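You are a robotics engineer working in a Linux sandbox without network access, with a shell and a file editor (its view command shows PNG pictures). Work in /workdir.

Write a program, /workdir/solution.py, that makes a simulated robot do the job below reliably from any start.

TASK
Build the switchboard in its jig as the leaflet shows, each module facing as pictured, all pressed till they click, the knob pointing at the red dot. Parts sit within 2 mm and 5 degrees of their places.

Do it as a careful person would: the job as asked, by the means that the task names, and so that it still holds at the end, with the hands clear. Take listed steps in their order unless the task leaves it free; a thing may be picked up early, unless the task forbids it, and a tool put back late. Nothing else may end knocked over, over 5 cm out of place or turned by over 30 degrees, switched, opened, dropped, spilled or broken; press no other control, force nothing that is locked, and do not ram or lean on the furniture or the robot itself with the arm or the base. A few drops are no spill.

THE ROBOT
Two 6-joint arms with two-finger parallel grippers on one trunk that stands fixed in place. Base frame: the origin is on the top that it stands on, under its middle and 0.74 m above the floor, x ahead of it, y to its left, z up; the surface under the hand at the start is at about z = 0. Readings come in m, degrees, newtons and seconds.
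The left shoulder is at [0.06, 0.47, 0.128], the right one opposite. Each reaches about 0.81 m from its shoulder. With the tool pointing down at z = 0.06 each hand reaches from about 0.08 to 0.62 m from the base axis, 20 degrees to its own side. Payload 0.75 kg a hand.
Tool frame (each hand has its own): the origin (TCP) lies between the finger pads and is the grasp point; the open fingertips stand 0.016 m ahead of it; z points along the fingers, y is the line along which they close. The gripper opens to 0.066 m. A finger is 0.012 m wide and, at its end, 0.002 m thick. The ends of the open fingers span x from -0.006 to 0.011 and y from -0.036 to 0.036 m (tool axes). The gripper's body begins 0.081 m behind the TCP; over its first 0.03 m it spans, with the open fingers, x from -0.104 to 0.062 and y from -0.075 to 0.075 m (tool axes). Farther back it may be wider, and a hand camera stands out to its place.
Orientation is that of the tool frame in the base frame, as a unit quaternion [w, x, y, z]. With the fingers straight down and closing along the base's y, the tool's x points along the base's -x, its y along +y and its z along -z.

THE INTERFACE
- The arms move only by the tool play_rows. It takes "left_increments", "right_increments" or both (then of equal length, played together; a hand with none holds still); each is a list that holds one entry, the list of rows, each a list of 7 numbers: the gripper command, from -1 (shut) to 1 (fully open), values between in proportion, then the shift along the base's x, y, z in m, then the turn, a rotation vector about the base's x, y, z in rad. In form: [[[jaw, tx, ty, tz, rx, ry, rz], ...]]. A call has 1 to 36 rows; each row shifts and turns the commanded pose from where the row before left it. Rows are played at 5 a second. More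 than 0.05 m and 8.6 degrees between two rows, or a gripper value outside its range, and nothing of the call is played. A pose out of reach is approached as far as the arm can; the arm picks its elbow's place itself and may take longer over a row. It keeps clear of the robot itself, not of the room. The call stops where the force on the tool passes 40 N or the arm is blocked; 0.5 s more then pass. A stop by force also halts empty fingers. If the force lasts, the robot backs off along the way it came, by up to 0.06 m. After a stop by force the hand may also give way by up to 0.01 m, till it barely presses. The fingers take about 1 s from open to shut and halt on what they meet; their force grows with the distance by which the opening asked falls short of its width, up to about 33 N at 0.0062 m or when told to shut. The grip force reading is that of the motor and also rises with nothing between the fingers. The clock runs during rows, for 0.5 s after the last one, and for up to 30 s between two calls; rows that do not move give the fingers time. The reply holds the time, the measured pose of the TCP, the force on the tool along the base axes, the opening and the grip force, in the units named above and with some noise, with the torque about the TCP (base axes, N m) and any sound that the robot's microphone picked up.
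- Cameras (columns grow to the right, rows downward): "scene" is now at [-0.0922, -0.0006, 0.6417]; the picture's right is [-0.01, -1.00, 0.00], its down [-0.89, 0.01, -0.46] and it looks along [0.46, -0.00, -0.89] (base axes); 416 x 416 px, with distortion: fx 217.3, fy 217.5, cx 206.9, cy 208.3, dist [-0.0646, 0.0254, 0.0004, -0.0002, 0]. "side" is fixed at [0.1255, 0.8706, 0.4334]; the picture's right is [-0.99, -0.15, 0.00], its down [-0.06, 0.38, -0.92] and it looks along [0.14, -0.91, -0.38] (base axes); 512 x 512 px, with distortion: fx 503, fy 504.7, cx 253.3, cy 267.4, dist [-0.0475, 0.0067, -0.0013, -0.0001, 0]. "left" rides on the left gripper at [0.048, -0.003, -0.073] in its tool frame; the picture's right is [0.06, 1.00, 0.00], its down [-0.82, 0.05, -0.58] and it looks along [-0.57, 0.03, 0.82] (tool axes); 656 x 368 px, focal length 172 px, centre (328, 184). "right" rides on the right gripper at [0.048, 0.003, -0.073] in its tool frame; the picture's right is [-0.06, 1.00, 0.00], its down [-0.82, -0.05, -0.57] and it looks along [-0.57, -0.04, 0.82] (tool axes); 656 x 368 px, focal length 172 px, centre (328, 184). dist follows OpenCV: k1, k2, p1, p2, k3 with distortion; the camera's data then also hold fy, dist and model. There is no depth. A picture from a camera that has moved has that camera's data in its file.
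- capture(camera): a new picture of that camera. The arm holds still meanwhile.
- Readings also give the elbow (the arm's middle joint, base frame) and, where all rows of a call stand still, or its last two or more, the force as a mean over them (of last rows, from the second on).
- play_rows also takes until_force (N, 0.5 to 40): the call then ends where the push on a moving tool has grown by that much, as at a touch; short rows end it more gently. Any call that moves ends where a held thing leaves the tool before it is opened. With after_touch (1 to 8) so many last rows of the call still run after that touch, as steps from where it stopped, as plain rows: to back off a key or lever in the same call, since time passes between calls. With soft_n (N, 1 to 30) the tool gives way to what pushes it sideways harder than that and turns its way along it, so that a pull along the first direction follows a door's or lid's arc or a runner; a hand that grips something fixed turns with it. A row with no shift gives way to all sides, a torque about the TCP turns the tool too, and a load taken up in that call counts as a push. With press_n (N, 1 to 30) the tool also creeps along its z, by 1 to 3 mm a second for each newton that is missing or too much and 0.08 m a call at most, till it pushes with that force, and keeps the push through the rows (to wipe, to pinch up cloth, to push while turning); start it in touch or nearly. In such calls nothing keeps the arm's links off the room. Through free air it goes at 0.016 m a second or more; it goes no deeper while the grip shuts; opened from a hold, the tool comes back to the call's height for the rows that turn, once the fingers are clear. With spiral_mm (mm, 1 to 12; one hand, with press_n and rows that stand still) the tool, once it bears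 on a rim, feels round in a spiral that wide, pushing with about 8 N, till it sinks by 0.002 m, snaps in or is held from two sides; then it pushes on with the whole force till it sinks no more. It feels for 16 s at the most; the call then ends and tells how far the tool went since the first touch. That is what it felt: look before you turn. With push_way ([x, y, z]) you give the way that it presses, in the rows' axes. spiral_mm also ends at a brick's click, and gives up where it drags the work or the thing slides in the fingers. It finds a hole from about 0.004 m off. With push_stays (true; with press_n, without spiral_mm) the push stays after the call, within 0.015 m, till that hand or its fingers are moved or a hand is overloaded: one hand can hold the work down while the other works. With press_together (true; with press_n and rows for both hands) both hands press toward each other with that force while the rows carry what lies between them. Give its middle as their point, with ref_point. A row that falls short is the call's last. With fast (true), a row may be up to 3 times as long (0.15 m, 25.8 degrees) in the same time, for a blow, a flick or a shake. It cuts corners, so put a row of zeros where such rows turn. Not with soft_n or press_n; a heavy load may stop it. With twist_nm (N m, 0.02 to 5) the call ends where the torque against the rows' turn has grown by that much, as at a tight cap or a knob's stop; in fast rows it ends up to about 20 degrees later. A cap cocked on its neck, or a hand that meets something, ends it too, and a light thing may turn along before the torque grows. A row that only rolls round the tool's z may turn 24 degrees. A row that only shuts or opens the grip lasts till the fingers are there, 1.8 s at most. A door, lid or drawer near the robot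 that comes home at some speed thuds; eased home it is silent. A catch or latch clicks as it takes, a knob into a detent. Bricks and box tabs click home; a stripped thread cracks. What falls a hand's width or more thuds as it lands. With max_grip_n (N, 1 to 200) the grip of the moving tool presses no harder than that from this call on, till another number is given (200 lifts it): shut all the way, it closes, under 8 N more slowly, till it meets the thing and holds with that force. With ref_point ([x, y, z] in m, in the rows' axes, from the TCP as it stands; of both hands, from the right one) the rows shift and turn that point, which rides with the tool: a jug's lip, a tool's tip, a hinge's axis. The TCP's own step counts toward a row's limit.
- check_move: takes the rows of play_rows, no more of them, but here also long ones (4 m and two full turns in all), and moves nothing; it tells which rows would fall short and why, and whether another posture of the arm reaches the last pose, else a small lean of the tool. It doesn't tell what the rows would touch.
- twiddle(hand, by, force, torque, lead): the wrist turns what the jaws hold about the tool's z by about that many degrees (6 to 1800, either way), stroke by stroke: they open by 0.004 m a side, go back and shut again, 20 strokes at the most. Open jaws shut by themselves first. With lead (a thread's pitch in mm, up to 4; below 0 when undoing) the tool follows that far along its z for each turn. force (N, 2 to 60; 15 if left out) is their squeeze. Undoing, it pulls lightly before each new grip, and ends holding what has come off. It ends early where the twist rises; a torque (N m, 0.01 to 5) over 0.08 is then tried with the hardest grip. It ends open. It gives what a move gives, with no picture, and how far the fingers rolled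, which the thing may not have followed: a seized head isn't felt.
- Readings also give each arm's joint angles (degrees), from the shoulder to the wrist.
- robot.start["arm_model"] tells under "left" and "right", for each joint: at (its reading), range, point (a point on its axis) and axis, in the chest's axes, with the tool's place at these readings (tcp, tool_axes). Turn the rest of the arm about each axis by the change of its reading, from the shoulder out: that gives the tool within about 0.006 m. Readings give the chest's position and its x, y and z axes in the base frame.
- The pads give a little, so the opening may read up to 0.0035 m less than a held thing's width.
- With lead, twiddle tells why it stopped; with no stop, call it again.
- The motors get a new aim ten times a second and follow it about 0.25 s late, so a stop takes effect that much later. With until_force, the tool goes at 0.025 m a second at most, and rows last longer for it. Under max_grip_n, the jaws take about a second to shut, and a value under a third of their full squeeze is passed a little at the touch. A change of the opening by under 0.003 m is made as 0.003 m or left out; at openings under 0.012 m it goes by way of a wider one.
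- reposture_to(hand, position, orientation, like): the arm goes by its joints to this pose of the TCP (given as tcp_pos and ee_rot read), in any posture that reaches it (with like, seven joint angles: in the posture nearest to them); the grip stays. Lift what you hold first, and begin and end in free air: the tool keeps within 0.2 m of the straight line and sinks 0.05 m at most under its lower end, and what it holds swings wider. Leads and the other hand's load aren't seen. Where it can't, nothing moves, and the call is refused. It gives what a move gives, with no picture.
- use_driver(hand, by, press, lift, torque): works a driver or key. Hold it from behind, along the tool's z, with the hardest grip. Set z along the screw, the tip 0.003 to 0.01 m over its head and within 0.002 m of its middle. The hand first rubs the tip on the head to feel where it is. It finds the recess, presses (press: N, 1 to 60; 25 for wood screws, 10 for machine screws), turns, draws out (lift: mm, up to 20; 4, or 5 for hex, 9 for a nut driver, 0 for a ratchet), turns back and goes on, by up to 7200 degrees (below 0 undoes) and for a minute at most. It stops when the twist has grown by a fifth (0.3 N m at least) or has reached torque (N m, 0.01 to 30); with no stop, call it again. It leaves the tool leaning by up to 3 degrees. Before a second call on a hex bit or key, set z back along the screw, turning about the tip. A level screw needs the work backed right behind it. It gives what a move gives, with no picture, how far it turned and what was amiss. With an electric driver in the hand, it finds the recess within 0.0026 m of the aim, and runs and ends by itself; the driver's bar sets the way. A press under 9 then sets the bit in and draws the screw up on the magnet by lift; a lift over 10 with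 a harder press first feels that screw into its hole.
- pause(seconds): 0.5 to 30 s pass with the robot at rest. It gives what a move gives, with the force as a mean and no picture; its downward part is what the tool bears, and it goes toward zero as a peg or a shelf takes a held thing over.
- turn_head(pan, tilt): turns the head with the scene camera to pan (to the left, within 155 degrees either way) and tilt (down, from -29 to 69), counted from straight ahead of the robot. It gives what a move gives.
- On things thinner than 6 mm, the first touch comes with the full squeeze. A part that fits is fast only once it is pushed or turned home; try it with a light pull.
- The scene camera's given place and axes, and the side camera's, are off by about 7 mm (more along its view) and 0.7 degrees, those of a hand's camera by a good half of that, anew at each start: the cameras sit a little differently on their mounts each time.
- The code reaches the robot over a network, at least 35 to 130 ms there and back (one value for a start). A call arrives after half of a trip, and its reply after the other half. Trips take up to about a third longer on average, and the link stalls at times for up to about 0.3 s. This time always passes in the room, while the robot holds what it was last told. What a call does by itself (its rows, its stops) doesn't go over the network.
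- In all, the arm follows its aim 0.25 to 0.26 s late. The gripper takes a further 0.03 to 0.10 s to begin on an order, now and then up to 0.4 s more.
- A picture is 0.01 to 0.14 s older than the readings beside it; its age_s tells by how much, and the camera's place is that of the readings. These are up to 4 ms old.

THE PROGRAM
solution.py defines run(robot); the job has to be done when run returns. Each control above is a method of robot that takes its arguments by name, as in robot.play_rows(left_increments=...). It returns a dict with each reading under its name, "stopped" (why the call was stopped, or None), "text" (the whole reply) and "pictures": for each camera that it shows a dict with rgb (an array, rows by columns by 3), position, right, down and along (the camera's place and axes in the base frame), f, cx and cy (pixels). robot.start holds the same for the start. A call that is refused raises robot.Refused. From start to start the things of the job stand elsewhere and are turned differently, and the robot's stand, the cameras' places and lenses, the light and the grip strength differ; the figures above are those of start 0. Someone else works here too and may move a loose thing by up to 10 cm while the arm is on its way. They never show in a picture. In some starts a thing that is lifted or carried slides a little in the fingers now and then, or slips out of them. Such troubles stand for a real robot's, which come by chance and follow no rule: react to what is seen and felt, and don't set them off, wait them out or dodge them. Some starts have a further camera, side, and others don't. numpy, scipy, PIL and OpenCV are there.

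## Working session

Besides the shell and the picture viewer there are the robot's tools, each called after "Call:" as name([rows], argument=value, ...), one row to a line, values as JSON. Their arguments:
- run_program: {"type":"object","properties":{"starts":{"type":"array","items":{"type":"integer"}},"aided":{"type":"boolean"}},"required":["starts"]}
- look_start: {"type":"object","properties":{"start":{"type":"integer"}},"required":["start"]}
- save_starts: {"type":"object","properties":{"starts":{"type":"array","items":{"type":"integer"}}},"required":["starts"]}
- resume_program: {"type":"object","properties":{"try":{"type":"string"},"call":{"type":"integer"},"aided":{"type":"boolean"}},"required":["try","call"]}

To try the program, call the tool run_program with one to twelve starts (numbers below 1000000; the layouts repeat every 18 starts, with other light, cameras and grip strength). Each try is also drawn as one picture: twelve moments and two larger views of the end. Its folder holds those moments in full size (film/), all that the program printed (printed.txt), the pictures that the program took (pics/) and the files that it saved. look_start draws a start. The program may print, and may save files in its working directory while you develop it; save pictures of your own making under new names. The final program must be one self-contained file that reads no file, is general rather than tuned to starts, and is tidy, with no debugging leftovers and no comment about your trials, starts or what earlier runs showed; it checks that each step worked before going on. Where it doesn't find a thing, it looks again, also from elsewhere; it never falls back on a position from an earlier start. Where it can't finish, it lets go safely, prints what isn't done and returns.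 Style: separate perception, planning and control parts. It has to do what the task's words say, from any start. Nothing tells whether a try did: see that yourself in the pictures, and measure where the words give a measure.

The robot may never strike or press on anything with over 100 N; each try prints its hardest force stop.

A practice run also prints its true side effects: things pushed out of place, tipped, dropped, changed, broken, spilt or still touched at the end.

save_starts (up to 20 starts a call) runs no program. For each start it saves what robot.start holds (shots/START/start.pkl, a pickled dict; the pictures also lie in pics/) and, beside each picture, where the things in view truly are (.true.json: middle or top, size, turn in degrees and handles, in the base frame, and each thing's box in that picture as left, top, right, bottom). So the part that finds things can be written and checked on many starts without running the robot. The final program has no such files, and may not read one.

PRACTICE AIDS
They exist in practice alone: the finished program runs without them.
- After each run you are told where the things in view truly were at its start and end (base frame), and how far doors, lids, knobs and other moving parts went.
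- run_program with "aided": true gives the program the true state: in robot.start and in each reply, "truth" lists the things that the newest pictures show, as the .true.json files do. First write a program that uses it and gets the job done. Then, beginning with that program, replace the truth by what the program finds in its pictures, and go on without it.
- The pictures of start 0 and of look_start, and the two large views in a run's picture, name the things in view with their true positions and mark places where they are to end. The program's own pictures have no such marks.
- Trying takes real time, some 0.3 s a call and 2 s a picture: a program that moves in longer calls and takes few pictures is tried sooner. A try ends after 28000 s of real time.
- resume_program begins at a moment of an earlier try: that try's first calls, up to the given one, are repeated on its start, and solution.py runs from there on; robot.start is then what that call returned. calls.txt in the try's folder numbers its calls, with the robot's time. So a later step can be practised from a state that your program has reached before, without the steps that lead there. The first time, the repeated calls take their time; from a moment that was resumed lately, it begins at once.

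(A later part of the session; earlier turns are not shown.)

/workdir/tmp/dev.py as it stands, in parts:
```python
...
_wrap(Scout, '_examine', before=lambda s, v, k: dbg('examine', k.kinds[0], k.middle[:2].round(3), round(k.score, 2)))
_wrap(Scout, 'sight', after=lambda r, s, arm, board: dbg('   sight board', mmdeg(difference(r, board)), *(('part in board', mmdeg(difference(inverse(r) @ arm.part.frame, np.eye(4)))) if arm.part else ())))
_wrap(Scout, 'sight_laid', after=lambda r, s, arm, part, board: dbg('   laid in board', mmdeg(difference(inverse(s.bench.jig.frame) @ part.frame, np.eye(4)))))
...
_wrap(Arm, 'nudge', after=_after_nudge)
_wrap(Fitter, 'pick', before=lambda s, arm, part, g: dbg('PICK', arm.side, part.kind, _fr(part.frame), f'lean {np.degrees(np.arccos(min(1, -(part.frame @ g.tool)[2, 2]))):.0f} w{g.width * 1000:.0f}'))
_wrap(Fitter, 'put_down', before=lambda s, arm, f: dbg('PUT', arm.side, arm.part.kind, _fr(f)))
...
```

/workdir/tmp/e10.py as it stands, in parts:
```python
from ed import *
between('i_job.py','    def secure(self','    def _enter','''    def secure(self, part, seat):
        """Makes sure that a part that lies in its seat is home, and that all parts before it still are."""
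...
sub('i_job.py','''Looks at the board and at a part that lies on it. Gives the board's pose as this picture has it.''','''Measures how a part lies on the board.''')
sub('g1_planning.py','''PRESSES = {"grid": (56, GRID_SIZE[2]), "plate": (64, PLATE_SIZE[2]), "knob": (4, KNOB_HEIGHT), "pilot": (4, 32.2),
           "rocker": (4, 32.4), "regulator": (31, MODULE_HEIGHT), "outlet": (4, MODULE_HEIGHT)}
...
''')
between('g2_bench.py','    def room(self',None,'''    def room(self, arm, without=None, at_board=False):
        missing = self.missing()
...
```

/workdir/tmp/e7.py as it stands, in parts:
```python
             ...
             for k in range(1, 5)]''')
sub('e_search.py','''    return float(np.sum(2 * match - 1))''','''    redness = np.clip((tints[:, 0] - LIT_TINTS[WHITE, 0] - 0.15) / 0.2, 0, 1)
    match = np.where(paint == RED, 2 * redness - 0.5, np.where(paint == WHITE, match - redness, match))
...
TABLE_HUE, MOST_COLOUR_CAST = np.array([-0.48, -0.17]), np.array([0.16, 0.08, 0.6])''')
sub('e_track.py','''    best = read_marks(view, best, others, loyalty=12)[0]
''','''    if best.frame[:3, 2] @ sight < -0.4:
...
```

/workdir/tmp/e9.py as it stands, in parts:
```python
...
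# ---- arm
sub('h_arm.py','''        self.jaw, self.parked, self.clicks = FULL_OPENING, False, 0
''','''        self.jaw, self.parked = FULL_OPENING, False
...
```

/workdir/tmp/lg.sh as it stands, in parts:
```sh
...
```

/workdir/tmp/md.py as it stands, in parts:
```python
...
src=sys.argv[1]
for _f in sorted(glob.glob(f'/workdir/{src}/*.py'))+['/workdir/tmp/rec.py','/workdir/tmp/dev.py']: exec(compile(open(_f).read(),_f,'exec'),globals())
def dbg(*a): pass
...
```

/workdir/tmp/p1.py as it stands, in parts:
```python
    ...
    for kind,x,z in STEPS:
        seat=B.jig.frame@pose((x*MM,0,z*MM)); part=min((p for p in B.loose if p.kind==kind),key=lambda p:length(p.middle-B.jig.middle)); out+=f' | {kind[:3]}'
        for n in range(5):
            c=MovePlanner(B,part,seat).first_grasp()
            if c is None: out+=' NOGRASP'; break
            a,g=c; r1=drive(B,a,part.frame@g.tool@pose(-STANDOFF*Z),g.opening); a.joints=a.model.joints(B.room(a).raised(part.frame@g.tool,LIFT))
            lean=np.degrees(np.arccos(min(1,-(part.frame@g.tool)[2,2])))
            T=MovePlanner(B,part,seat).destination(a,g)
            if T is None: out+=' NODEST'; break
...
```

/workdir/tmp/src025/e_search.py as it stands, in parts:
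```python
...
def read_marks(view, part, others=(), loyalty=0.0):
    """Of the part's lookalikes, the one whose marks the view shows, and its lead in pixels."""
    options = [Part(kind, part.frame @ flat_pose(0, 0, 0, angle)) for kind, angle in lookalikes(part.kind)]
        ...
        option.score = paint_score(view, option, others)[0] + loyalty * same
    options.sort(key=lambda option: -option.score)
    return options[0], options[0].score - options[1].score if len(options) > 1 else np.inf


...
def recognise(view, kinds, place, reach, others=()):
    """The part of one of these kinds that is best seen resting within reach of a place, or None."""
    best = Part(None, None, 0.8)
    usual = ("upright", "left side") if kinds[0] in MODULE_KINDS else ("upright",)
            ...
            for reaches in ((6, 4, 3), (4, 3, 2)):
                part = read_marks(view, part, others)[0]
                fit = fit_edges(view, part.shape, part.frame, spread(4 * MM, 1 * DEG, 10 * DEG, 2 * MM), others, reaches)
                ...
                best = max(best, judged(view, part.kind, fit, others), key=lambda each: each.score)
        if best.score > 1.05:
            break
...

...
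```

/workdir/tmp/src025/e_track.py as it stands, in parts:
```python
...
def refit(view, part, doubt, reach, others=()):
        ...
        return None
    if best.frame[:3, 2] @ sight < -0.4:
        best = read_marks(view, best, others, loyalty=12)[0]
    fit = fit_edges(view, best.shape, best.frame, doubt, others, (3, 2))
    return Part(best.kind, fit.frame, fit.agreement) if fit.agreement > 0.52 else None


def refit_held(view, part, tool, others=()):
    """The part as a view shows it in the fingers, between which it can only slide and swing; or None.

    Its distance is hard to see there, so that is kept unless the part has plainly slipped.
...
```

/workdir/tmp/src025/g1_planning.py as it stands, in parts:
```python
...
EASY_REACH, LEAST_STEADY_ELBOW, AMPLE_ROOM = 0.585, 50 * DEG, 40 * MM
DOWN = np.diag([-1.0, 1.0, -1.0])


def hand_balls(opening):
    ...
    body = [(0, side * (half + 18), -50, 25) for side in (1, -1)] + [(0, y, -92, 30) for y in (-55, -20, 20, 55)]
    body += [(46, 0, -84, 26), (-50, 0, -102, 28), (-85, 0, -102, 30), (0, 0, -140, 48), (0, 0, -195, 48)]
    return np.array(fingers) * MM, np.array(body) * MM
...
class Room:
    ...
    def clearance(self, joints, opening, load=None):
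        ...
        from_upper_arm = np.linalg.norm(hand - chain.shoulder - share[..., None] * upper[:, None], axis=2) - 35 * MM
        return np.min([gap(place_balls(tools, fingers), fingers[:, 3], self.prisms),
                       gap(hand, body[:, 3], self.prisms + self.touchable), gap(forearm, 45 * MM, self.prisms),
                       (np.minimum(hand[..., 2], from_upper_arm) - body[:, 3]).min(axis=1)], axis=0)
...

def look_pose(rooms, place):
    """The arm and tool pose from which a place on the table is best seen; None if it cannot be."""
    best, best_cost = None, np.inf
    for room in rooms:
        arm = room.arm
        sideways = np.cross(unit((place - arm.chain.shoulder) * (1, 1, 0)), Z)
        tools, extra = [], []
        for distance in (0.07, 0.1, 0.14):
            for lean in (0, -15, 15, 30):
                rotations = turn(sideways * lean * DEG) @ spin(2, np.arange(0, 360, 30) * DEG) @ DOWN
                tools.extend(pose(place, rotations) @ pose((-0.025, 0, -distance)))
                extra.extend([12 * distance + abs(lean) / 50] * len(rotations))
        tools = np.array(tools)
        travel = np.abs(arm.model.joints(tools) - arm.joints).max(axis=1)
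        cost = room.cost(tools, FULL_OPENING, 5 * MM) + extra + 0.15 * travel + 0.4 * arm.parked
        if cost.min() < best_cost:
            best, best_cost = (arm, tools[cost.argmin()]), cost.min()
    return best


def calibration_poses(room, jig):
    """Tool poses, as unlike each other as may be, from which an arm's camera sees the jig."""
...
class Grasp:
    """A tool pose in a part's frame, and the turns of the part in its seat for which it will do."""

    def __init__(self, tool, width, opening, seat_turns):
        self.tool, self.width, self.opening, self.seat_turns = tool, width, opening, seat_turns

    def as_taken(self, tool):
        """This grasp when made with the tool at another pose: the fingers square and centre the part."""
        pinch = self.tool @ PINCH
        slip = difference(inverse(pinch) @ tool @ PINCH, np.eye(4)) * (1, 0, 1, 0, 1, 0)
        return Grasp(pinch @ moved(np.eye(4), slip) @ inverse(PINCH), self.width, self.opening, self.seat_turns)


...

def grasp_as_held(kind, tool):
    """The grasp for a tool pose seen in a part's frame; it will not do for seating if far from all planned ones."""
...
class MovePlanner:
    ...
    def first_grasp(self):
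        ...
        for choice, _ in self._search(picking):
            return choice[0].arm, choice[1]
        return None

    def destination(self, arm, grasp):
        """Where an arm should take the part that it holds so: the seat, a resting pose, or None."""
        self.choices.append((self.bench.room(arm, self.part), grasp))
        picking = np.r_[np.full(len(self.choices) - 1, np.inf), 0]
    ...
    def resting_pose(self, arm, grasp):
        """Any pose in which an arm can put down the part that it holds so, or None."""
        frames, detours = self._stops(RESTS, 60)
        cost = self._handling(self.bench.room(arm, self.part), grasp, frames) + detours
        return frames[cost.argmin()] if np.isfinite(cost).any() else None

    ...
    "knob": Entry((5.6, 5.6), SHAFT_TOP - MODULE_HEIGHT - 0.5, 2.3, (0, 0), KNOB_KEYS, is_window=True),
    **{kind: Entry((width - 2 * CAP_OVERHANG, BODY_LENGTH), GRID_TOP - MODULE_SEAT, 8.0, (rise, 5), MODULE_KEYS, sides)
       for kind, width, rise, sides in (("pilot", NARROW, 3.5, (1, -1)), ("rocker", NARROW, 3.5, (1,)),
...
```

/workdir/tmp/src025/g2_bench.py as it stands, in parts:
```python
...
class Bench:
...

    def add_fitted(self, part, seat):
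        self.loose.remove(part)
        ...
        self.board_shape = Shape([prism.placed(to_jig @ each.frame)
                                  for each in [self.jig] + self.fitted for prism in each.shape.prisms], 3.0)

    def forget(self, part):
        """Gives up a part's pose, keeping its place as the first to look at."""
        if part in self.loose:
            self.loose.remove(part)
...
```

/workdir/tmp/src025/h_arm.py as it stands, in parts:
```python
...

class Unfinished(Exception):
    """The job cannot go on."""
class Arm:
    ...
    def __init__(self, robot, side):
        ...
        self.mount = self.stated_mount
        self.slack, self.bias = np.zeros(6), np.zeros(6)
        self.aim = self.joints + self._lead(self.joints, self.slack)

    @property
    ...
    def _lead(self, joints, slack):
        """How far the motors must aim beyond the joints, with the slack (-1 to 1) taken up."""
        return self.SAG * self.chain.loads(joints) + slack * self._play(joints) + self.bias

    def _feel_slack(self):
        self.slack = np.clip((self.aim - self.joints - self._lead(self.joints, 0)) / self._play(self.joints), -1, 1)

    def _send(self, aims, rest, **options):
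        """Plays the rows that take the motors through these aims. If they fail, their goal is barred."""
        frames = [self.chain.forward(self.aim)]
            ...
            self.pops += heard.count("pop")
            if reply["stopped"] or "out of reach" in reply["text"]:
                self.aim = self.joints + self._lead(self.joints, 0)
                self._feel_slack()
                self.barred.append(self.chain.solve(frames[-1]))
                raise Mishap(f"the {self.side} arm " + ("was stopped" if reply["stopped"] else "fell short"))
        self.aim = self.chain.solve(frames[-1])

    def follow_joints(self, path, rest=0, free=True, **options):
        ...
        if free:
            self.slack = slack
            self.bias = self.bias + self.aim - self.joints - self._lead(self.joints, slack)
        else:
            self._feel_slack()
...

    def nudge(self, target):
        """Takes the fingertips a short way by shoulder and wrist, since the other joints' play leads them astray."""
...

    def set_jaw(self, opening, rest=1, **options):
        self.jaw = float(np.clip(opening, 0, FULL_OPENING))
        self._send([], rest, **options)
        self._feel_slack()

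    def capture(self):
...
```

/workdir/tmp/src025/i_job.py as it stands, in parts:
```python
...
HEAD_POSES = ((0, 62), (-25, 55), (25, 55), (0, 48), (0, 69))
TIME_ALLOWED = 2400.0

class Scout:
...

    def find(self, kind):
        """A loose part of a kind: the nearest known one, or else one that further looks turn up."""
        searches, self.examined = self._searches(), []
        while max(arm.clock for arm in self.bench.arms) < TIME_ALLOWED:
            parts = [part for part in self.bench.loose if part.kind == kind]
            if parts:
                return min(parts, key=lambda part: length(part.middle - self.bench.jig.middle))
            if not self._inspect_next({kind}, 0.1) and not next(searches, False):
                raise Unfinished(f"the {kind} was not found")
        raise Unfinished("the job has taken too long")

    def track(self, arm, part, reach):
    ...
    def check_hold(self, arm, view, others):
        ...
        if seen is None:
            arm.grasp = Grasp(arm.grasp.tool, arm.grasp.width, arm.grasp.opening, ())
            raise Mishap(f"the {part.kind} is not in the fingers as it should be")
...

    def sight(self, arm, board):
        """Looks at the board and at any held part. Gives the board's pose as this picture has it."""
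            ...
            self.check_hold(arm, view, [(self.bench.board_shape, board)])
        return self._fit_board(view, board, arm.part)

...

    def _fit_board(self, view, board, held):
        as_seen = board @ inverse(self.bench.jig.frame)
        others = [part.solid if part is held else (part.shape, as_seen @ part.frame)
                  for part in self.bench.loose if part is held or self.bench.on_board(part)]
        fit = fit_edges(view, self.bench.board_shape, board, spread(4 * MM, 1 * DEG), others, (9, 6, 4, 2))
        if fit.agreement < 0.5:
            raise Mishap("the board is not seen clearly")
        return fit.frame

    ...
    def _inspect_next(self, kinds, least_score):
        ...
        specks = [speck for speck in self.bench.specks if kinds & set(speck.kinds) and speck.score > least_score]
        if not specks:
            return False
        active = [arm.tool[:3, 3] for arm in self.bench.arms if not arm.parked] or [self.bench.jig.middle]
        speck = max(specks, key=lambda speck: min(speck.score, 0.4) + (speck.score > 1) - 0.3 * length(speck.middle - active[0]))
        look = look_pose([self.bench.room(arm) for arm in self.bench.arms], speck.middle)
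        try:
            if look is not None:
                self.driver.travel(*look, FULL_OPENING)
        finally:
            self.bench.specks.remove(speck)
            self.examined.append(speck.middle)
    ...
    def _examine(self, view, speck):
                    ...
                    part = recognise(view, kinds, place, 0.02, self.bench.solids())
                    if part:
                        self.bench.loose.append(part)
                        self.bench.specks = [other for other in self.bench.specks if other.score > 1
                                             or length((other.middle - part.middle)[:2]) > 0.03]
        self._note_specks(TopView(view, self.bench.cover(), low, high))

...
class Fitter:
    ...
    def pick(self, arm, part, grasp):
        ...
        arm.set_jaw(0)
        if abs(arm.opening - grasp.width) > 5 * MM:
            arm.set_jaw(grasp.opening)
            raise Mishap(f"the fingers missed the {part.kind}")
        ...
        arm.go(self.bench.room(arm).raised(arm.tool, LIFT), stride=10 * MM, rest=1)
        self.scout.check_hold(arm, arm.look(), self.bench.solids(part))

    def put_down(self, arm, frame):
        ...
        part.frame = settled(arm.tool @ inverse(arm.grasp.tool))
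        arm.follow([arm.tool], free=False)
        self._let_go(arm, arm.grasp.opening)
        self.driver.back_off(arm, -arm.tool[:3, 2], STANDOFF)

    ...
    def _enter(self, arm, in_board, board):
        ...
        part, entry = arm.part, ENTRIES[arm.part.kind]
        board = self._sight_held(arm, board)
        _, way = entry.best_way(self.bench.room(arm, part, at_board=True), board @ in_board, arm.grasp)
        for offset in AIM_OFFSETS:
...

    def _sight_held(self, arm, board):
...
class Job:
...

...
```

```bash
cd /workdir && python3 tmp/q3.py 025 024 2>&1 | cut -c1-260; bash tmp/lg.sh 025_start23 45 175 "refit\|held \|step \|jaw" 170 | head -70
```

```text
start11 413 right 2 [ 57  31  77  18  67 -66] [ 0.29 -0.01  0.07] [ 0. -2.  5.] stopped in row 2 (right hand): the force on the tool passed its limit at 40 N (the reading | 
_start9 274 left 2 [ 52  26  88  12  55 -41] [0.34 0.06 0.06] [-2.  2.  5.] stopped in row 2 (left hand): the force on the tool passed its limit at 41 N (the readings | 
_start9 294 left 2 [ 52  25  88  11  55 -41] [0.34 0.06 0.06] [-1.  3.  5.] stopped in row 2 (left hand): the force on the tool passed its limit at 40 N (the readings | 
start19 106 left 1 [ 59  22  93  -3  65 -30] [0.29 0.1  0.06] [ 3. -0.  3.] stopped in row 1 (left hand): the force on the tool passed its limit at 40 N (the readings | 
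start19 191 right 1 [ 66  36  71   6  55 152] [0.28 0.06 0.06] [0. 1. 0.] None | , -0.2659, 0.3358] right hand out of reach, approached as far as the arm can: row 1 (row 1: the arm can't take that pose from this posture; short by 0.0 m and 4
start23 53 left 14 [ 60  -6 126   1  66  26] [0.19 0.24 0.09] [-0. -0.  0.] stopped in row 7 (left hand): the held thing left the tool; the commanded pose is now the  | 
start23 150 left 31 [ 26   2 124  47  81 -69] [0.23 0.22 0.12] [ 1. -1.  2.] stopped in row 22 (left hand): the held thing left the tool; the commanded pose is now the | 
start23 360 left 12 [-28 -20 142   0  78  29] [0.19 0.54 0.08] [ 1. -0.  3.] None | 189, 0.448, 0.4301] left hand out of reach, approached as far as the arm can: row 10 (row 10: the arm would meet the robot's body; short by 0.013 m and 3.0 degr
start23 447 right 10 [ 42 -35 152  -3  62  37] [ 0.18 -0.37  0.07] [6. 2. 4.] None | 9, -0.5539, 0.407] right hand out of reach, approached as far as the arm can: row 9 (row 9: the arm would meet the robot's body; short by 0.003 m and 0.0 degree
start24 152 right 10 [ 20 -27 145   3  75  23] [ 0.19 -0.41  0.09] [-0. -1.  4.] None | 01, -0.498, 0.422] right hand out of reach, approached as far as the arm can: row 8 (row 8: the arm would meet the robot's body; short by 0.023 m and 2.0 degree
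start24 245 right 12 [ 25 -34 147   5  79 -22] [ 0.16 -0.41  0.1 ] [-0.  0.  3.] None | , -0.5199, 0.4099] right hand out of reach, approached as far as the arm can: row 9 (row 9: the arm would meet the robot's body; short by 0.014 m and 3.0 degree
start24 338 right 10 [ 29 -25 149   4  70   3] [ 0.17 -0.39  0.06] [ 2. -1.  1.] None | 2, -0.505, 0.4249] right hand out of reach, approached as far as the arm can: row 9 (row 9: the arm would meet the robot's body; short by 0.008 m and 1.0 degree
start24 428 left 10 [ -3 -25 149   0  71  -7] [0.19 0.48 0.07] [-1. -1.  3.] None | 013, 0.4661, 0.425] left hand out of reach, approached as far as the arm can: row 9 (row 9: the arm would meet the robot's body; short by 0.007 m and 0.0 degree
start24 529 left 10 [  2 -26 146   1  73 -29] [0.2  0.46 0.08] [ 4.  0. -0.] None | 51, 0.4731, 0.4241] left hand out of reach, approached as far as the arm can: row 8 (row 8: the arm would meet the robot's body; short by 0.014 m and 2.0 degree
start24 617 left 10 [ -6 -26 146  -1  74  18] [0.2  0.49 0.08] [ 0. -1.  2.] None | .018, 0.462, 0.424] left hand out of reach, approached as far as the arm can: row 8 (row 8: the arm would meet the robot's body; short by 0.013 m and 2.0 degree
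start25 150 right 1 [ 65  36  69  -1  73 156] [ 0.29 -0.    0.06] [0. 2. 1.] None | 2, -0.267, 0.3348] right hand out of reach, approached as far as the arm can: row 1 (row 1: the arm can't take that pose from this posture; short by 0.0 m and 3
start25 216 right 1 [ 64  33  74   0  71 -25] [ 0.29 -0.02  0.06] [1. 2. 0.] None | 1, -0.277, 0.3461] right hand out of reach, approached as far as the arm can: row 1 (row 1: the arm can't take that pose from this posture; short by 0.0 m and 4
start25 263 right 6 [  62   -3  132   20   50 -100] [ 0.15 -0.19  0.05] [ 0. -2.  8.] stopped in row 6 (right hand): the force on the tool passed its limit at 43 N (the reading | 
start25 362 right 12 [ 52 -37 151  -1  66 -41] [ 0.15 -0.36  0.08] [2. 4. 1.] None | , -0.5769, 0.4029] right hand out of reach, approached as far as the arm can: row 10 (row 10: the arm would meet the robot's body; short by 0.011 m and 2.0 degr
start25 415 right 23 [ 36 -35 152  -2  63  31] [ 0.18 -0.39  0.07] [ 4.  2. -0.] None | 9, -0.5411, 0.409] right hand out of reach, approached as far as the arm can: row 21 (row 21: the arm would meet the robot's body; short by 0.009 m and 3.0 degr
start30 127 left 1 [ 62  30  80  -2  72 -26] [0.29 0.05 0.06] [-1.  2. -2.] None | 153, 0.292, 0.3589] left hand out of reach, approached as far as the arm can: row 1 (row 1: the arm can't take that pose from this posture; short by 0.0 m and 3
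start30 238 right 1 [ 65  38  65  -1  74 -25] [0.29 0.01 0.06] [-0.  1.  0.] None | 7, -0.2591, 0.327] right hand out of reach, approached as far as the arm can: row 1 (row 1: the arm can't take that pose from this posture; short by 0.0 m and 3
start30 261 right 1 [ 64  33  75  -2  70 155] [ 0.29 -0.02  0.06] [ 2.  3. -0.] None | 9, -0.2789, 0.348] right hand out of reach, approached as far as the arm can: row 1 (row 1: the arm can't take that pose from this posture; short by 0.0 m and 3
start31 418 right 4 [ 51  23  83  -1  67 -39] [ 0.36 -0.1   0.1 ] [-0.  0.  1.] stopped in row 4 (right hand): the held thing left the tool; the commanded pose is now the | 
start31 469 right 10 [ 29 -19 144   3  72  28] [ 0.18 -0.39  0.07] [0. 0. 3.] None | 9, -0.489, 0.4311] right hand out of reach, approached as far as the arm can: row 9 (row 9: the arm would meet the robot's body; short by 0.005 m and 0.0 degree
start35 57 left 15 [ 61  -8 120  -1  69 -65] [0.2  0.22 0.12] [-0.  1.  0.] stopped in row 6 (left hand): the held thing left the tool; the commanded pose is now the  | 
#52 95s SEAT left grid
#53 98s !!! MISHAP the left arm was stopped ['seat', 'travel', '_drive', 'follow_joints', '_send']
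#56 100s examine grid [0.167 0.201] 2.0
#56 100s    recognise [0.167 0.201] -> grid 1.35 (0.133,0.220,-0.001) upright y-139
#56 100s PICK left grid (0.133,0.220,-0.001) upright y-139 lean 0 w26
#64 114s SEAT left grid
#66 117s    sight board [ 0.  -0.2 -0.1 -0.1  0.1 -0.1] part in board [-0.5 -1.6 85.1  0.5  0.3  0.4]
#69 120s    sight board [0.  0.3 0.5 0.6 0.1 0.2] part in board [ 1.7  3.3 59.   6.8 -2.7 -0.1]
#73 128s    sight board [-0.2  0.6 -0.4 -0.8 -0.  -0.3] part in board [ 0.4 -0.7 30.7 -0.1  1.   0.1]
#74 129s   pushed [-0.6 -1.1 -0.7 -0.2  0.   0.1] [ 2.5 -5.3  8.4] clicks 0 pops 0
#74 129s   let go (0.283,0.059,0.029) upright y-90 [ 2.5 -5.3  8.4]
#77 132s    laid in board [ 0.1 -0.7 29.8 -0.1  0.2 -0. ]
#77 132s SECURED grid
#80 139s specks [('kn', 0.01, 0.35, 0.1), ('kn', 0.2, 0.06, 0.29), ('kn', 0.21, -0.01, 0.11), ('kn', 0.65, -0.3, 0.1)]
#82 141s specks [('ro', 0.21, 0.08, 0.16), ('kn', -0.12, 0.13, 0.54), ('kn', -0.12, -0.37, 0.29), ('kn', -0.12, -0.06, 0.21), ('kn', -0.04, -0.06, 0.11), ('kn', 0.01, -0.
#84 147s examine rocker [0.212 0.075] 0.16
#84 147s    recognise [0.213 0.07 ] -> pilot 1.21 (0.189,0.066,0.009) left side y8
#84 147s PICK left pilot (0.189,0.066,0.009) left side y8 lean 2 w45
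#92 159s PUT left pilot (0.252,0.226,0.010) left side y60
#100 172s   let go (0.253,0.225,0.008) left side y60 [-1.   0.7 14. ]
#102 175s PICK left pilot (0.253,0.225,0.008) left side y60 lean 47 w45
#110 186s PUT left pilot (0.260,0.240,0.000) upright y-120
#117 199s   let go (0.261,0.238,0.002) upright y-120 [-0.9  0.7  7. ]
#119 201s PICK left pilot (0.261,0.238,0.002) upright y-120 lean 0 w45
#127 215s SEAT left pilot
#129 218s    sight board [ 0.9 -0.1  0.4 -0.  -0.6 -0.1] part in board [-83.   -0.3  84.3  -1.    0.5  -0.3]
#132 221s    sight board [-0.3 -0.2 -0.   0.   0.1 -0. ] part in board [-80.9  -3.1  61.4  -6.9  -9.6  -0. ]
#136 228s    sight board [ 0.2  0.9 -0.7 -0.2 -0.   0. ] part in board [-80.5  -0.3  26.9   0.    0.4   0.2]
#139 231s   pushed [ 0.5 -0.7  0.3 -0.2 -0.   0. ] [ 0.6  0.2 15.4] clicks 1 pops 0
#139 231s   let go (0.285,0.139,0.022) upright y-90 [ 0.6  0.2 15.4]
#141 234s SECURED pilot
#141 234s PICK left rocker (0.156,-0.079,0.010) right side y-122 lean 26 w45
#149 247s PUT left rocker (0.260,0.240,0.000) upright y60
#150 252s !!! MISHAP the left arm was stopped ['put_down', 'travel', '_drive', 'follow_joints', '_send']
#150 252s PICK right rocker (0.213,-0.119,0.011) right side y-166 lean 21 w32
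#159 268s PUT right rocker (0.131,-0.135,0.010) right side y-120
#167 280s   let go (0.131,-0.133,0.009) right side y-120 [ 1.1 -2.3  7.6]
#169 283s PICK left rocker (0.131,-0.133,0.009) right side y-120 lean 47 w45
```

```bash
cd /workdir/tmp && cat > q7.py <<'E'
from sn import *
np.set_printoptions(linewidth=250)
for run in sorted(glob.glob('runs/0*/log.pkl')):
    run=run.split('/')[1]
    if int(run[:3])<15: continue
    L=log_of(run); st=L[0][2]
    for n,e in enumerate(L):
        r=e[2]
        if e[0]=='play_rows' and isinstance(r,dict) and "meet the robot" in r['text']:
            side=[k for k in e[1] if 'increments' in k][0].split('_')[0]
            ch=Chain(st,side); w,x,y,z=r[side+'_ee_rot']; T=pose(r[side+'_tcp_pos'],Rotation.from_quat([x,y,z,w]).as_matrix()); j=ch.solve(T)
            f,b=hand_balls(r[side+'_grip_width']); P=carry(T,b[:,:3]); d=np.linalg.norm((P-ch.shoulder)[:,:2],axis=1)-b[:,3]
            up,fo,_=ch.links(j); sh=np.clip((P-ch.shoulder)@up/ch.upper**2,0,1); du=np.linalg.norm(P-ch.shoulder-sh[:,None]*up,axis=1)-b[:,3]
            k=d.argmin(); print(run,n,side,np.degrees(j).round(),'axis',k,(d[k]*1000).round(),'z',(P[k,2]*1000).round(),'upper',du.argmin(),(du.min()*1000).round(), sh[du.argmin()].round(2), (np.linalg.norm(P-ch.shoulder,axis=1)-b[:,3]).min().round(3))
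E
python3 q7.py
```

```text
020_start1 157 left [ -45. -107.  133.    1.   94.  -15.] axis 6 58.0 z 209.0 upper 6 77.0 0.18 0.087
020_start1 239 left [ -49. -107.  133.   -1.   94.   11.] axis 6 56.0 z 211.0 upper 6 77.0 0.18 0.089
020_start1 287 left [ -77. -138.  136.    1.   79.  -47.] axis 10 25.0 z 337.0 upper 0 73.0 0.0 0.073
025_start23 360 left [ 28. -99. 130.   0.  78. -29.] axis 6 109.0 z 177.0 upper 6 115.0 0.09 0.118
025_start23 447 right [  43. -114.  140.   -3.   62.   37.] axis 6 87.0 z 156.0 upper 6 90.0 0.0 0.09
025_start24 152 right [  20. -106.  134.    3.   75.   23.] axis 6 92.0 z 180.0 upper 6 102.0 0.06 0.103
025_start24 245 right [  25. -113.  136.    5.   79.  -21.] axis 6 65.0 z 187.0 upper 6 81.0 0.06 0.083
025_start24 338 right [  29. -104.  137.    5.   70.    3.] axis 6 81.0 z 157.0 upper 6 85.0 0.01 0.085
025_start24 428 left [   3. -104.  138.   -0.   71.    7.] axis 6 77.0 z 158.0 upper 6 81.0 0.02 0.081
025_start24 529 left [  -2. -104.  134.   -1.   73.   29.] axis 6 94.0 z 170.0 upper 6 100.0 0.04 0.101
025_start24 617 left [   6. -105.  135.    1.   73.  -18.] axis 6 88.0 z 172.0 upper 6 95.0 0.04 0.096
025_start25 362 right [  52. -116.  140.   -1.   65.  -41.] axis 5 82.0 z 173.0 upper 0 89.0 0.0 0.089
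025_start25 415 right [  36. -113.  141.   -2.   63.   31.] axis 6 81.0 z 156.0 upper 6 84.0 0.0 0.084
025_start31 469 right [ 29. -98. 133.   3.  72.  28.] axis 6 109.0 z 161.0 upper 6 113.0 0.05 0.113
```

```bash
cd /workdir/tmp && cat > e1.py <<'E'
from ed import *
# ---- arm
sub('h_arm.py','''class Unfinished(Exception):''','''class Shortfall(Mishap):
    """An arm came only near to the pose that it was sent to."""


class Unfinished(Exception):''')
sub('h_arm.py','''        self.slack, self.bias = np.zeros(6), np.zeros(6)
        self.aim = self.joints + self._lead(self.joints, self.slack)
''','''        self._settle(np.zeros(6))
''')
sub('h_arm.py','''slack * self._play(joints) + self.bias

''','''slack * self._play(joints)

    def _settle(self, slack):
        """Takes the motors' aim to be the one that holds the arm where it is read to stand."""
        self.slack, self.aim = slack, self.joints + self._lead(self.joints, slack)

''')
sub('h_arm.py','''            if reply["stopped"] or "out of reach" in reply["text"]:
                self.aim = self.joints + self._lead(self.joints, 0)
                self._feel_slack()
                self.barred.append(self.chain.solve(frames[-1]))
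                raise Mishap(f"the {self.side} arm " + ("was stopped" if reply["stopped"] else "fell short"))
''','''            if reply["stopped"] or (len(aims) and "out of reach" in reply["text"]):
                self._settle(np.zeros(6))
                if not reply["stopped"]:
                    self.barred.append(self.chain.solve(frames[-1]))
                    raise Shortfall(f"the {self.side} arm fell short")
                if self.part is None:
                    self.barred.append(self.chain.solve(frames[-1]))
                raise Mishap(f"the {self.side} arm was stopped")
''')
sub('h_arm.py','''            self.slack = slack
            self.bias = self.bias + self.aim - self.joints - self._lead(self.joints, slack)
''','''            self._settle(slack)
''')
sub('h_arm.py','''    def set_jaw(self, opening, rest=1, **options):
        self.jaw = float(np.clip(opening, 0, FULL_OPENING))
        self._send([], rest, **options)
        self._feel_slack()
''','''    def set_jaw(self, opening):
        """Opens or shuts the fingers, again if a stop halts them."""
        self.jaw = float(np.clip(opening, 0, FULL_OPENING))
        for _ in range(3):
            with suppress(Mishap):
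                self._send([], rest=1)
                return self._feel_slack()
        raise Mishap(f"the {self.side} fingers are blocked")
''')
# ---- board
sub('g2_bench.py','''for prism in each.shape.prisms], 3.0)
''','''for prism in each.shape.prisms], 3.0)
        x, y, z = np.abs(self.board_shape.points.T) / MM
        in_dark_channel = (x < 106) & (y < 24) & (z < GRID_TOP - 1)
        self.board_shape.keep_edges(~in_dark_channel)
''')
sub('i_job.py','''        if fit.agreement < 0.5:
            raise Mishap("the board is not seen clearly")
''','''        if fit.agreement < 0.5 and fit_edges(view, shape, fit.frame, doubt, others, (2,), shadowed=True).agreement < 0.75:
            raise Mishap("the board is not seen clearly")
''')
sub('i_job.py','''        fit = fit_edges(view, self.bench.board_shape, board, spread(4 * MM, 1 * DEG), others, (9, 6, 4, 2))
''','''        shape, doubt = self.bench.board_shape, spread(4 * MM, 1 * DEG)
        fit = fit_edges(view, shape, board, doubt, others, (9, 6, 4, 2))
''')
sub('g1_planning.py','GRID_TOP - MODULE_SEAT, 8.0,','GRID_TOP - MODULE_SEAT, 5.0,')
# ---- marks
sub('e_track.py','''    if best.frame[:3, 2] @ sight < -0.4:
        best = read_marks(view, best, others, loyalty=12)[0]
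    fit = fit_edges(view, best.shape, best.frame, doubt, others, (3, 2))
    return Part(best.kind, fit.frame, fit.agreement) if fit.agreement > 0.52 else None
''','''    readings = [best] + [read_marks(view, best, others, loyalty=12)] * bool(best.frame[:3, 2] @ sight < -0.4)
    fits = [fit_edges(view, reading.shape, reading.frame, doubt, others, (3, 2)) for reading in readings]
    chosen = -1 if fits[-1].agreement > fits[0].agreement - 0.03 else 0
    return Part(readings[chosen].kind, fits[chosen].frame, fits[chosen].agreement) if fits[chosen].agreement > 0.52 else None
''')
sub('e_search.py','''    """Of the part's lookalikes, the one whose marks the view shows, and its lead in pixels."""''','''    """Of the part's lookalikes, the one whose marks the view shows; loyalty is the part's own lead in pixels."""''')
sub('e_search.py','''    options.sort(key=lambda option: -option.score)
    return options[0], options[0].score - options[1].score if len(options) > 1 else np.inf
''','''    return max(options, key=lambda option: option.score)
''')
sub('e_search.py','part = read_marks(view, part, others)[0]','part = read_marks(view, part, others)')
E
python3 e1.py; grep -n "read_marks" *.py ../src/*.py | cut -c1-150; cat t2.py | head -40; cat f1.py | head -30
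```

```text
e1.py:71:        best = read_marks(view, best, others, loyalty=12)[0]
e1.py:74:''','''    readings = [best] + [read_marks(view, best, others, loyalty=12)] * bool(best.frame[:3, 2] @ sight < -0.4)
e1.py:84:sub('e_search.py','part = read_marks(view, part, others)[0]','part = read_marks(view, part, others)')
e2.py:51:                part = read_marks(view, part, others)[0]
e7.py:11:sub('e_track.py','''    best = read_marks(view, best, others, loyalty=12)[0]
e7.py:13:        best = read_marks(view, best, others, loyalty=12)[0]
r1.py:15:            g=read_marks(v,g,others)[0]; fit=fit_edges(v,g.shape,g.frame,spread(4*MM,2*DEG,10*DEG,3*MM),others,reaches); g.frame=fit.frame
../src/e_search.py:101:def read_marks(view, part, others=(), loyalty=0.0):
../src/e_search.py:137:                part = read_marks(view, part, others)
../src/e_track.py:23:    readings = [best] + [read_marks(view, best, others, loyalty=12)] * bool(best.frame[:3, 2] @ sight < -0.4)
from f1 import *
out=[]
for run in ('022_start9','022_start4','022_start3','022_start1'):
  for h in records(run):
    if not h['after'] or h['after'][0] not in MODULE_KINDS: continue
    k,f,_=h['after']; f=fit_edges(h['view'],SHAPES[k],f,spread(2*MM,2*DEG),h['others'],(3,2)).frame
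    sc=[paint_score(h['view'],Part(kk,f@flat_pose(0,0,0,a)),h['others']) for kk,a in lookalikes(k)]
    own=lookalikes(k).index((k,0)); lead=sc[own][0]-max(s[0] for i,s in enumerate(sc) if i!=own)
    face=f[:3,2]@unit(h['view'].eye-carry(f,(0,0,.03)))
    out.append((lead/sc[own][1],lead,face,run[4:],h['call'],h['fn'],k,rest_of(f),sc[own][1]))
for o in sorted(out)[:14]: print(f'{o[0]:.3f} {o[1]:.0f} face {o[2]:.2f}',*o[3:])
print('rec'); 
for o in sorted(out):
    if o[5]=="rec" and (o[0]<.03 or o[6]=="regulator"): print(f'{o[0]:.3f} {o[1]:.0f} face {o[2]:.2f}',*o[3:])
from sn import *
def records(run):
    L=log_of(run)
    for h in pickle.load(open(f'/workdir/runs/{run}/refits.pkl','rb')):
        pic=list(Recorder.unpack(None,L[h['call']][2])['pictures'].values())[0]; v=View(pic,h['frame']); v.hidden=np.uint8(h['hidden']); h['view']=v
        yield h
if __name__=='__main__':
  for run in sys.argv[1:]:
    D=[];sc=[];last=None;rs=[]
    for h in records(run):
        if h['fn']=='rec':
            r=recognise(h['view'],h['kinds'],h['place'],h['reach'],h['others'])
            if (r and r.kind)!=(h['after'] and h['after'][0]) or r and length(difference(r.frame,h['after'][1])[:3])>3*MM: print(run,h['call'],'rec differs',r and (r.kind,fr(r.frame),r.score),h['after'] and (h['after'][0],fr(h['after'][1])))
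            if r: rs.append(r.score)
            continue
        second=last is not None and h['call']-last[0]==2 and h['reach']<.01 and last[1] is not None
        before=settled(last[1].frame) if second else h['before']
        r=refit(h['view'],Part(h['kind'],before),h['doubt'],h['reach'],h['others']); last=(h['call'],r)
        if r is None or h['after'] is None: print(run,h['call'],h['kind'],'NONE',r is None,h['after'] is None); continue
        d=mmdeg(difference(r.frame,before)); sc.append(r.score)
        if second: D.append(d)
        if r.score<.75 or second and np.abs(d[:3]).max()>2 or r.kind!=h['kind']: print(run,h['call'],h['kind'],'second'*second,round(r.score,2),d)
    print(run,'second-look rms',np.sqrt(np.mean(np.square(D),0)),'score',np.mean(sc).round(3),np.min(sc).round(2),'rec',np.min(rs).round(2))
```

```bash
cd /workdir/tmp && cat > e1.py <<'E'
from ed import *
between('e_track.py','    readings = [best]','\n\ndef refit_held','''    fit = fit_edges(view, best.shape, best.frame, doubt, others, (3, 2))
    if shows_face(view, best):
        marked = read_marks(view, best, others, loyalty=12)
        marked_fit = fit_edges(view, marked.shape, marked.frame, doubt, others, (3, 2))
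        if marked_fit.agreement > fit.agreement - 0.03:
            best, fit = marked, marked_fit
    return Part(best.kind, fit.frame, fit.agreement) if fit.agreement > 0.52 else None
''')
sub('e_search.py','''def read_marks(''','''def shows_face(view, part):
    return part.frame[:3, 2] @ unit(view.eye - part.middle) > 0.4


def shows_whole(view, part):
    return view.shows(view.project(part.hull.corners), margin=6).all()


def read_marks(''')
sub('e_search.py','best = Part(None, None, 0.8)','best = Part(None, None, 1.02)')
sub('e_search.py','if best.score > 1.05:','if best.score > 1.2:')
# ---- arm
between('h_arm.py','    def _send(','    def nudge(','''    def _send(self, aims, rest):
        """Plays the rows that take the motors through these aims, then so many rows of rest."""
        frames = [self.chain.forward(self.aim)]
        for frame in self.chain.forward(np.reshape(aims, (-1, 6))):
            frames.extend(straight_path(frames[-1], frame, LONGEST_ROW, WIDEST_ROW))
        frames = np.array(frames + frames[-1:] * rest)
        jaw = 2 * self.jaw / FULL_OPENING - 1
        rows = [[jaw, *step] for step in difference(frames[1:], frames[:-1]).tolist()]
        for first in range(0, len(rows), MOST_ROWS):
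            reply = self.robot.play_rows(**{self.side + "_increments": [rows[first:first + MOST_ROWS]]})
            self._read(reply)
            heard = str(reply.get("heard"))
            self.clicks += max(heard.count("snap"), heard.count("click"))
            self.pops += heard.count("pop")
            if reply["stopped"] or (len(aims) and "out of reach" in reply["text"]):
                self._settle(np.zeros(6))
                if reply["stopped"]:
                    raise Mishap(f"the {self.side} arm was stopped")
                raise Shortfall(f"the {self.side} arm fell short")
        self.aim = self.chain.solve(frames[-1])

    def follow_joints(self, path, rest=0, free=True):
        """Takes the joints along a path, a row for each entry. A goal in free air that is not reached is barred."""
        aims, previous, slack = [], self.joints, self.slack
        for joints in path:
            step = joints - previous
            slack = slack + np.minimum(np.abs(step) / (0.4 * self.PLAY), 1) * (np.sign(step) - slack)
            aims.append(joints + self._lead(joints, slack))
            previous = joints
        try:
            self._send(aims, rest)
        except Mishap:
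            if free and (self.part is None or self.has_hold):
                self.barred.append(path[-1])
            raise
        if free:
            self._settle(slack)
        else:
            self._feel_slack()

    def follow(self, path, rest=0, free=True):
        """Takes the tool through some poses, slowly enough that no joint is set swinging."""
        corners, rows = np.vstack([self.joints, self.model.joints(np.array(path))]), []
        for start, end in zip(corners, corners[1:]):
            rows.extend(np.linspace(start, end, int(np.abs(end - start).max() / (6.1 * DEG)) + 2)[1:])
        self.follow_joints(rows, rest, free)

    def go(self, target, stride, rest=0, free=True):
        self.follow(straight_path(self.tool, target, stride), rest=rest, free=free)

''')
# ---- room, looks
sub('g1_planning.py','''DOWN = np.diag([-1.0, 1.0, -1.0])
''','''DOWN, CAMERA = np.diag([-1.0, 1.0, -1.0]), (46, 0, -84)
''')
sub('g1_planning.py','body += [(46, 0, -84, 26),','body += [(*CAMERA, 26),')
sub('g1_planning.py','''        return np.min([gap(place_balls(tools, fingers), fingers[:, 3], self.prisms),
''','''        from_shoulder = np.linalg.norm(tools[:, :3] @ np.r_[np.multiply(CAMERA, MM), 1] - chain.shoulder, axis=1) - 0.145
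        return np.min([gap(place_balls(tools, fingers), fingers[:, 3], self.prisms), from_shoulder,
''')
between('g1_planning.py','def look_pose(','def calibration_poses','''def look_pose(rooms, place):
    """The arm and tool pose from which a place on the table is best seen; None if it cannot be."""
    leans = [0 * X] + [spin(2, way * DEG) @ X * lean * DEG for lean in (15, 30, 45) for way in range(0, 360, 45)]
    rotations = (turn(leans)[:, None] @ spin(2, np.arange(0, 360, 30) * DEG) @ DOWN).reshape(-1, 3, 3)
    distances = np.repeat([0.07, 0.1, 0.14], len(rotations))
    tools = pose(place, np.tile(rotations, (3, 1, 1))) @ pose(-0.025 * X - np.outer(distances, Z))
    poorness = 12 * distances + 1.3 * np.linalg.norm(tools[:, :2, 2], axis=1)
    best, best_cost = None, np.inf
    for room in rooms:
        arm = room.arm
        travel = np.abs(arm.model.joints(tools) - arm.joints).max(axis=1)
        cost = room.cost(tools, FULL_OPENING, 5 * MM) + poorness + 0.15 * travel + 0.4 * arm.parked
        if cost.min() < best_cost:
            best, best_cost = (arm, tools[cost.argmin()]), cost.min()
    return best


''')
# ---- rough grasps
sub('g1_planning.py','''    """A tool pose in a part's frame, and the turns of the part in its seat for which it will do."""

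    def __init__(self, tool, width, opening, seat_turns):
        self.tool, self.width, self.opening, self.seat_turns = tool, width, opening, seat_turns
''','''    """A tool pose in a part's frame, and the turns of the part in its seat for which it will do.

    In a rough grasp the part's pose is not well known, so it can only be put down and looked at again.
    """

    def __init__(self, tool, width, opening, seat_turns=(), rough=False):
        self.tool, self.width, self.opening, self.seat_turns, self.rough = tool, width, opening, seat_turns, rough
''')
sub('g1_planning.py','''        return Grasp(pinch @ moved(np.eye(4), slip) @ inverse(PINCH), self.width, self.opening, self.seat_turns)
''','''        return Grasp(pinch @ moved(np.eye(4), slip) @ inverse(PINCH), self.width, self.opening, self.seat_turns, self.rough)
''')
sub('g1_planning.py','''def grasp_as_held(''','''def rough_grasps(part):
    """Grasps for a small part that are askew to the planned ones, each with a cost for being so."""
    for grasp in grasps_for(part.kind):
        pinch = part.frame @ grasp.tool @ PINCH
        for skew, roll in product((0, 14, -14, 28, -28), (0, 12, -12)):
            askew = moved(pinch, np.r_[0, 0, 0, skew * DEG * Z]) @ pose(rotation=spin(0, roll * DEG))
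            across = 2 * np.abs(carry(inverse(askew) @ part.frame, part.shape.corners)[:, 1]).max()
            opening = min(across + 12 * MM, FULL_OPENING)
            if askew[2, 2] < -0.4 and opening > across + 5 * MM and askew[2, 3] > abs(askew[2, 1]) * opening / 2 + 3 * MM:
                tool = inverse(part.frame) @ askew @ inverse(PINCH)
                yield Grasp(tool, grasp.width, opening, rough=True), abs(skew) / 40 + abs(roll) / 20


def grasp_as_held(''')
sub('g1_planning.py','''            return choice[0].arm, choice[1]
        return None
''','''            return choice[0].arm, choice[1]
        options = [(self._handling(room, grasp, self.part.frame[None])[0] + extra, room.arm, grasp)
                   for grasp, extra in rough_grasps(self.part) for room in rooms.values()]
        cost, arm, grasp = min(options, key=lambda option: option[0], default=(np.inf, None, None))
        return (arm, grasp) if np.isfinite(cost) else None
''')
sub('g1_planning.py','''        """Any pose in which an arm can put down the part that it holds so, or None."""
        frames, detours = self._stops(RESTS, 60)
        cost = self._handling(self.bench.room(arm, self.part), grasp, frames) + detours
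''','''        """A handy pose in which an arm can put the part that it holds so back on the same side, or None."""
        frames, detours = self._stops([rest_of(self.part.frame)], 90)
        cost = self._handling(self.bench.room(arm, self.part), grasp, frames) + detours
        cost += np.min([np.minimum(self._handling(*choice, frames), 10) for choice in self.choices], axis=0)
''')
# ---- job
sub('i_job.py','''    def find(self, kind):
        """A loose part of a kind: the nearest known one, or else one that further looks turn up."""
        searches, self.examined = self._searches(), []
        while max(arm.clock for arm in self.bench.arms) < TIME_ALLOWED:
            parts = [part for part in self.bench.loose if part.kind == kind]
            if parts:
                return min(parts, key=lambda part: length(part.middle - self.bench.jig.middle))
            if not self._inspect_next({kind}, 0.1) and not next(searches, False):
                raise Unfinished(f"the {kind} was not found")
        raise Unfinished("the job has taken too long")
''','''    def find(self, kind):
        """The known loose parts of a kind, nearest first, or else one that further looks turn up."""
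        searches, self.examined = self._searches(), []
        while not (parts := [part for part in self.bench.loose if part.kind == kind]):
            if not self._inspect_next({kind}, 0.1) and not next(searches, False):
                raise Unfinished(f"the {kind} was not found")
        return sorted(parts, key=lambda part: length(part.middle - self.bench.jig.middle))
''')
sub('i_job.py','arm.grasp = Grasp(arm.grasp.tool, arm.grasp.width, arm.grasp.opening, ())','arm.grasp = Grasp(arm.grasp.tool, arm.grasp.width, arm.grasp.opening, rough=True)')
sub('i_job.py','''        if not specks:
            return False
''','''        if not specks:
            return False
        if max(arm.clock for arm in self.bench.arms) > TIME_ALLOWED:
            raise Unfinished("the job has taken too long")
''')
sub('i_job.py','''            if look is not None:
                self.driver.travel(*look, FULL_OPENING)
''','''            if look is not None:
                with suppress(Shortfall):
                    self.driver.travel(*look, FULL_OPENING)
''')
sub('i_job.py','''                    if part:
                        self.bench.loose.append(part)
                        self.bench.specks = [other for other in self.bench.specks if other.score > 1
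                                             or length((other.middle - part.middle)[:2]) > 0.03]
''','''                    if part and (shows_whole(view, part) or length((part.middle - speck.middle)[:2]) < 0.02):
                        self.bench.add_loose(part, shows_face(view, part))
                    elif part:
                        self.bench.specks.append(Speck(part.middle, kinds, 2.0))
''')
sub('g2_bench.py','''    def add_fitted(''','''    def add_loose(self, part, marks_read):
        """Takes in a small part; with its marks unread, it is taken for a lookalike that is missing."""
        missing = self.missing()
        if not marks_read and part.kind not in missing:
            part.kind = next((kind for kind, _ in lookalikes(part.kind) if kind in missing), part.kind)
        self.loose.append(part)
        self.specks = [speck for speck in self.specks if length((speck.middle - part.middle)[:2]) > 0.03]

    def add_fitted(''')
sub('i_job.py','''        if abs(arm.opening - grasp.width) > 5 * MM:
''','''        if abs(arm.opening - grasp.width) > 5 * MM and not (grasp.rough and arm.opening > grasp.width):
''')
sub('i_job.py','''        self.scout.check_hold(arm, arm.look(), self.bench.solids(part))
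''','''        if not grasp.rough:
            self.scout.check_hold(arm, arm.look(), self.bench.solids(part))
''')
sub('i_job.py','''        arm.follow([arm.tool], free=False)
        self._let_go(arm, arm.grasp.opening)
''','''        if arm.grasp.rough:
            self.bench.forget(part)
        arm.follow([arm.tool], free=False)
        self._let_go(arm, arm.grasp.opening)
''')
sub('i_job.py','''            board = self._sight_held(arm, board)
            if entry.has_entered(''','''            board = self._sight_held(arm, board, insist=False)
            if entry.has_entered(''')
sub('i_job.py','''    def _sight_held(self, arm, board):
''','''    def _sight_held(self, arm, board, insist=True):
''')
sub('i_job.py','''        board = self.scout.sight(arm, board)
        if not arm.grasp''','''        board = self.scout.sight(arm, board, insist)
        if not arm.grasp''')
sub('i_job.py','''    def sight(self, arm, board):''','''    def sight(self, arm, board, insist=True):''')
sub('i_job.py','''        return self._fit_board(view, board, arm.part)''','''        return self._fit_board(view, board, arm.part, insist)''')
sub('i_job.py','''    def _fit_board(self, view, board, held):
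''','''    def _fit_board(self, view, board, held, insist=True):
        """The board's pose in a view. If it is not seen clearly, that is a mishap or else the old pose stands."""
''')
sub('i_job.py','''        if fit.agreement < 0.5 and fit_edges(view, shape, fit.frame, doubt, others, (2,), shadowed=True).agreement < 0.75:
            raise Mishap("the board is not seen clearly")
        return fit.frame
''','''        if fit.agreement > 0.5 or fit_edges(view, shape, fit.frame, doubt, others, (2,), shadowed=True).agreement > 0.75:
            return fit.frame
        if insist:
            raise Mishap("the board is not seen clearly")
        return board
''')
sub('i_job.py','''                target = MovePlanner(self.bench, arm.part, seat).destination(arm, arm.grasp) if arm.part.kind == kind else None
''','''                wanted = arm.part.kind == kind and not arm.grasp.rough
                target = MovePlanner(self.bench, arm.part, seat).destination(arm, arm.grasp) if wanted else None
''')
between('i_job.py','        part = self.scout.find(kind)','    def _recover','''        parts = self.scout.find(kind)
        for part in parts:
            if choice := MovePlanner(self.bench, part, seat).first_grasp():
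                return self.fitter.pick(choice[0], part, choice[1])
        for part in parts:
            self.bench.forget(part)
        self.scout.take_stock()
        raise Mishap(f"the {kind} cannot be taken as it lies")

    def _set_aside(self, arm):
        target = MovePlanner(self.bench, arm.part, self.bench.jig.frame).resting_pose(arm, arm.grasp)
        if target is None:
            raise Unfinished(f"there is no place for the {arm.part.kind}")
        self.fitter.put_down(arm, target)

''')
sub('i_job.py','TIME_ALLOWED = 2400.0','TIME_ALLOWED = 3000.0')
sub('/workdir/tmp/dev.py',"after=lambda r, s, arm, board: dbg('   sight board'","after=lambda r, s, arm, board, *a: dbg('   sight board'")
sub('/workdir/tmp/dev.py',"w{g.width * 1000:.0f}'))","w{g.width * 1000:.0f}', 'ROUGH' * g.rough))")
sub('/workdir/tmp/p1.py',"part=min((p for p in B.loose if p.kind==kind),key=lambda p:length(p.middle-B.jig.middle)); out+=f' | {kind[:3]}'\n        for n in range(5):\n            c=MovePlanner(B,part,seat).first_grasp()\n            if c is None: out+=' NOGRASP'; break",
"out+=f' | {kind[:3]}'\n        for n in range(6):\n            for part in sorted((p for p in B.loose if p.kind==kind),key=lambda p:length(p.middle-B.jig.middle)):\n                c=MovePlanner(B,part,seat).first_grasp()\n                if c: break\n            if c is None: out+=f' NOGRASP{part.middle[:2].round(2)}'; break")
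sub('/workdir/tmp/p1.py',"T=MovePlanner(B,part,seat).destination(a,g)","T=MovePlanner(B,part,B.jig.frame).resting_pose(a,g) if g.rough else MovePlanner(B,part,seat).destination(a,g); out+=' ROUGH'*g.rough")
E
python3 e1.py; python3 --version; grep -rn "python\|Python" ../runs/025_start22/printed.txt | head -2; (python3 p1.py 1 2 6 7 > o1.txt 2>&1 &  python3 p1.py 1 8 14 16 > o2.txt 2>&1; wait; cat o1.txt o2.txt)
```

```text
Python 3.13.15
2 jig [ 0.24  0.07] cal [6, 6] looks 9: | gri l20(12,9) l0(5,15) | pil r39(8,20) l0(15,8) | roc r47(20,33) l0(15,7) | roc r5(11,27) l32(18,30) l0(29,28) | roc r3(21,9) l47(19,27) l0(27,10) | reg r15(12,24) | out r0(8,7) | pla l0(9,16) | kno l0(11,17) 19s
6 jig [ 0.3   0.01] cal [6, 6] looks 9: | gri l0(8,14) | pil r35(22,26) l47(17,25) l0(27,6) | roc r39(12,24) l0(15,7) | roc r32(14,27) l0(15,30) | roc r25(13,20) r15(32,23) | reg r0(6,7) | out r0(10,11) | pla l15(17,14) | kno r0(24,34) 15s
7 jig [ 0.3  -0.08] cal [6, 6] looks 9: | gri l0(21,13) r15(19,11) | pil r47(17,24) r0(27,26) | roc r25(9,27) r0(31,28) | roc r5(14,11) r39(16,32) r0(10,28) | roc NOGRASP[ 0.01 -0.33] | reg r0(12,12) | out r0(28,28) | pla l20(11,23) r0(15,9) | kno r0(13,23) 19s
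8 jig [ 0.23 -0.07] cal [5, 6] looks 9: | gri l20(29,14) r0(26,27) | pil r21(8,11) l32(13,25) l0(29,22) | roc r5(11,28) r47(16,25) r0(8,24) | roc r50(19,21) r25(19,20) r0(13,8) | roc r32(23,28) r0(11,9) | reg r0(17,17) | out r0(15,40) | pla l15(10,18) | kno r0(22,32) 26s
14 jig [ 0.16 -0.  ] cal [2, 2] looks 9: | gri r15(27,29) | pil l25(17,32) r15(16,8) | roc l5(13,35) r47(19,25) r15(10,20) | roc l32(13,18) r15(15,27) | roc ROUGH l21(10,8) ROUGH l5(5,11) ROUGH l5(3,3) ROUGH l5(3,3) ROUGH l5(3,3) ROUGH l5(3,3) | reg ROUGH l53(25,13) ROUGH l0(27,3) ROUGH l0(3,3) ROUGH l0(3,3) ROUGH l0(3,3) ROUGH l0(3,3) | out l15(9,7) l15(15,24) | pla NOGRASP[ 0.13 -0.26] | kno l35(12,8) l15(7,13) 84s
16 jig [ 0.26  0.02] cal [6, 6] looks 9: | gri l20(27,19) l15(15,27) | pil r21(13,14) r47(19,33) l0(15,8) | roc r3(15,22) l39(17,33) r47(25,38) l0(15,26) | roc l0(22,24) | roc r15(11,13) | reg r0(32,11) | out r0(15,16) | pla l0(9,21) | kno r0(16,35) 16s
```

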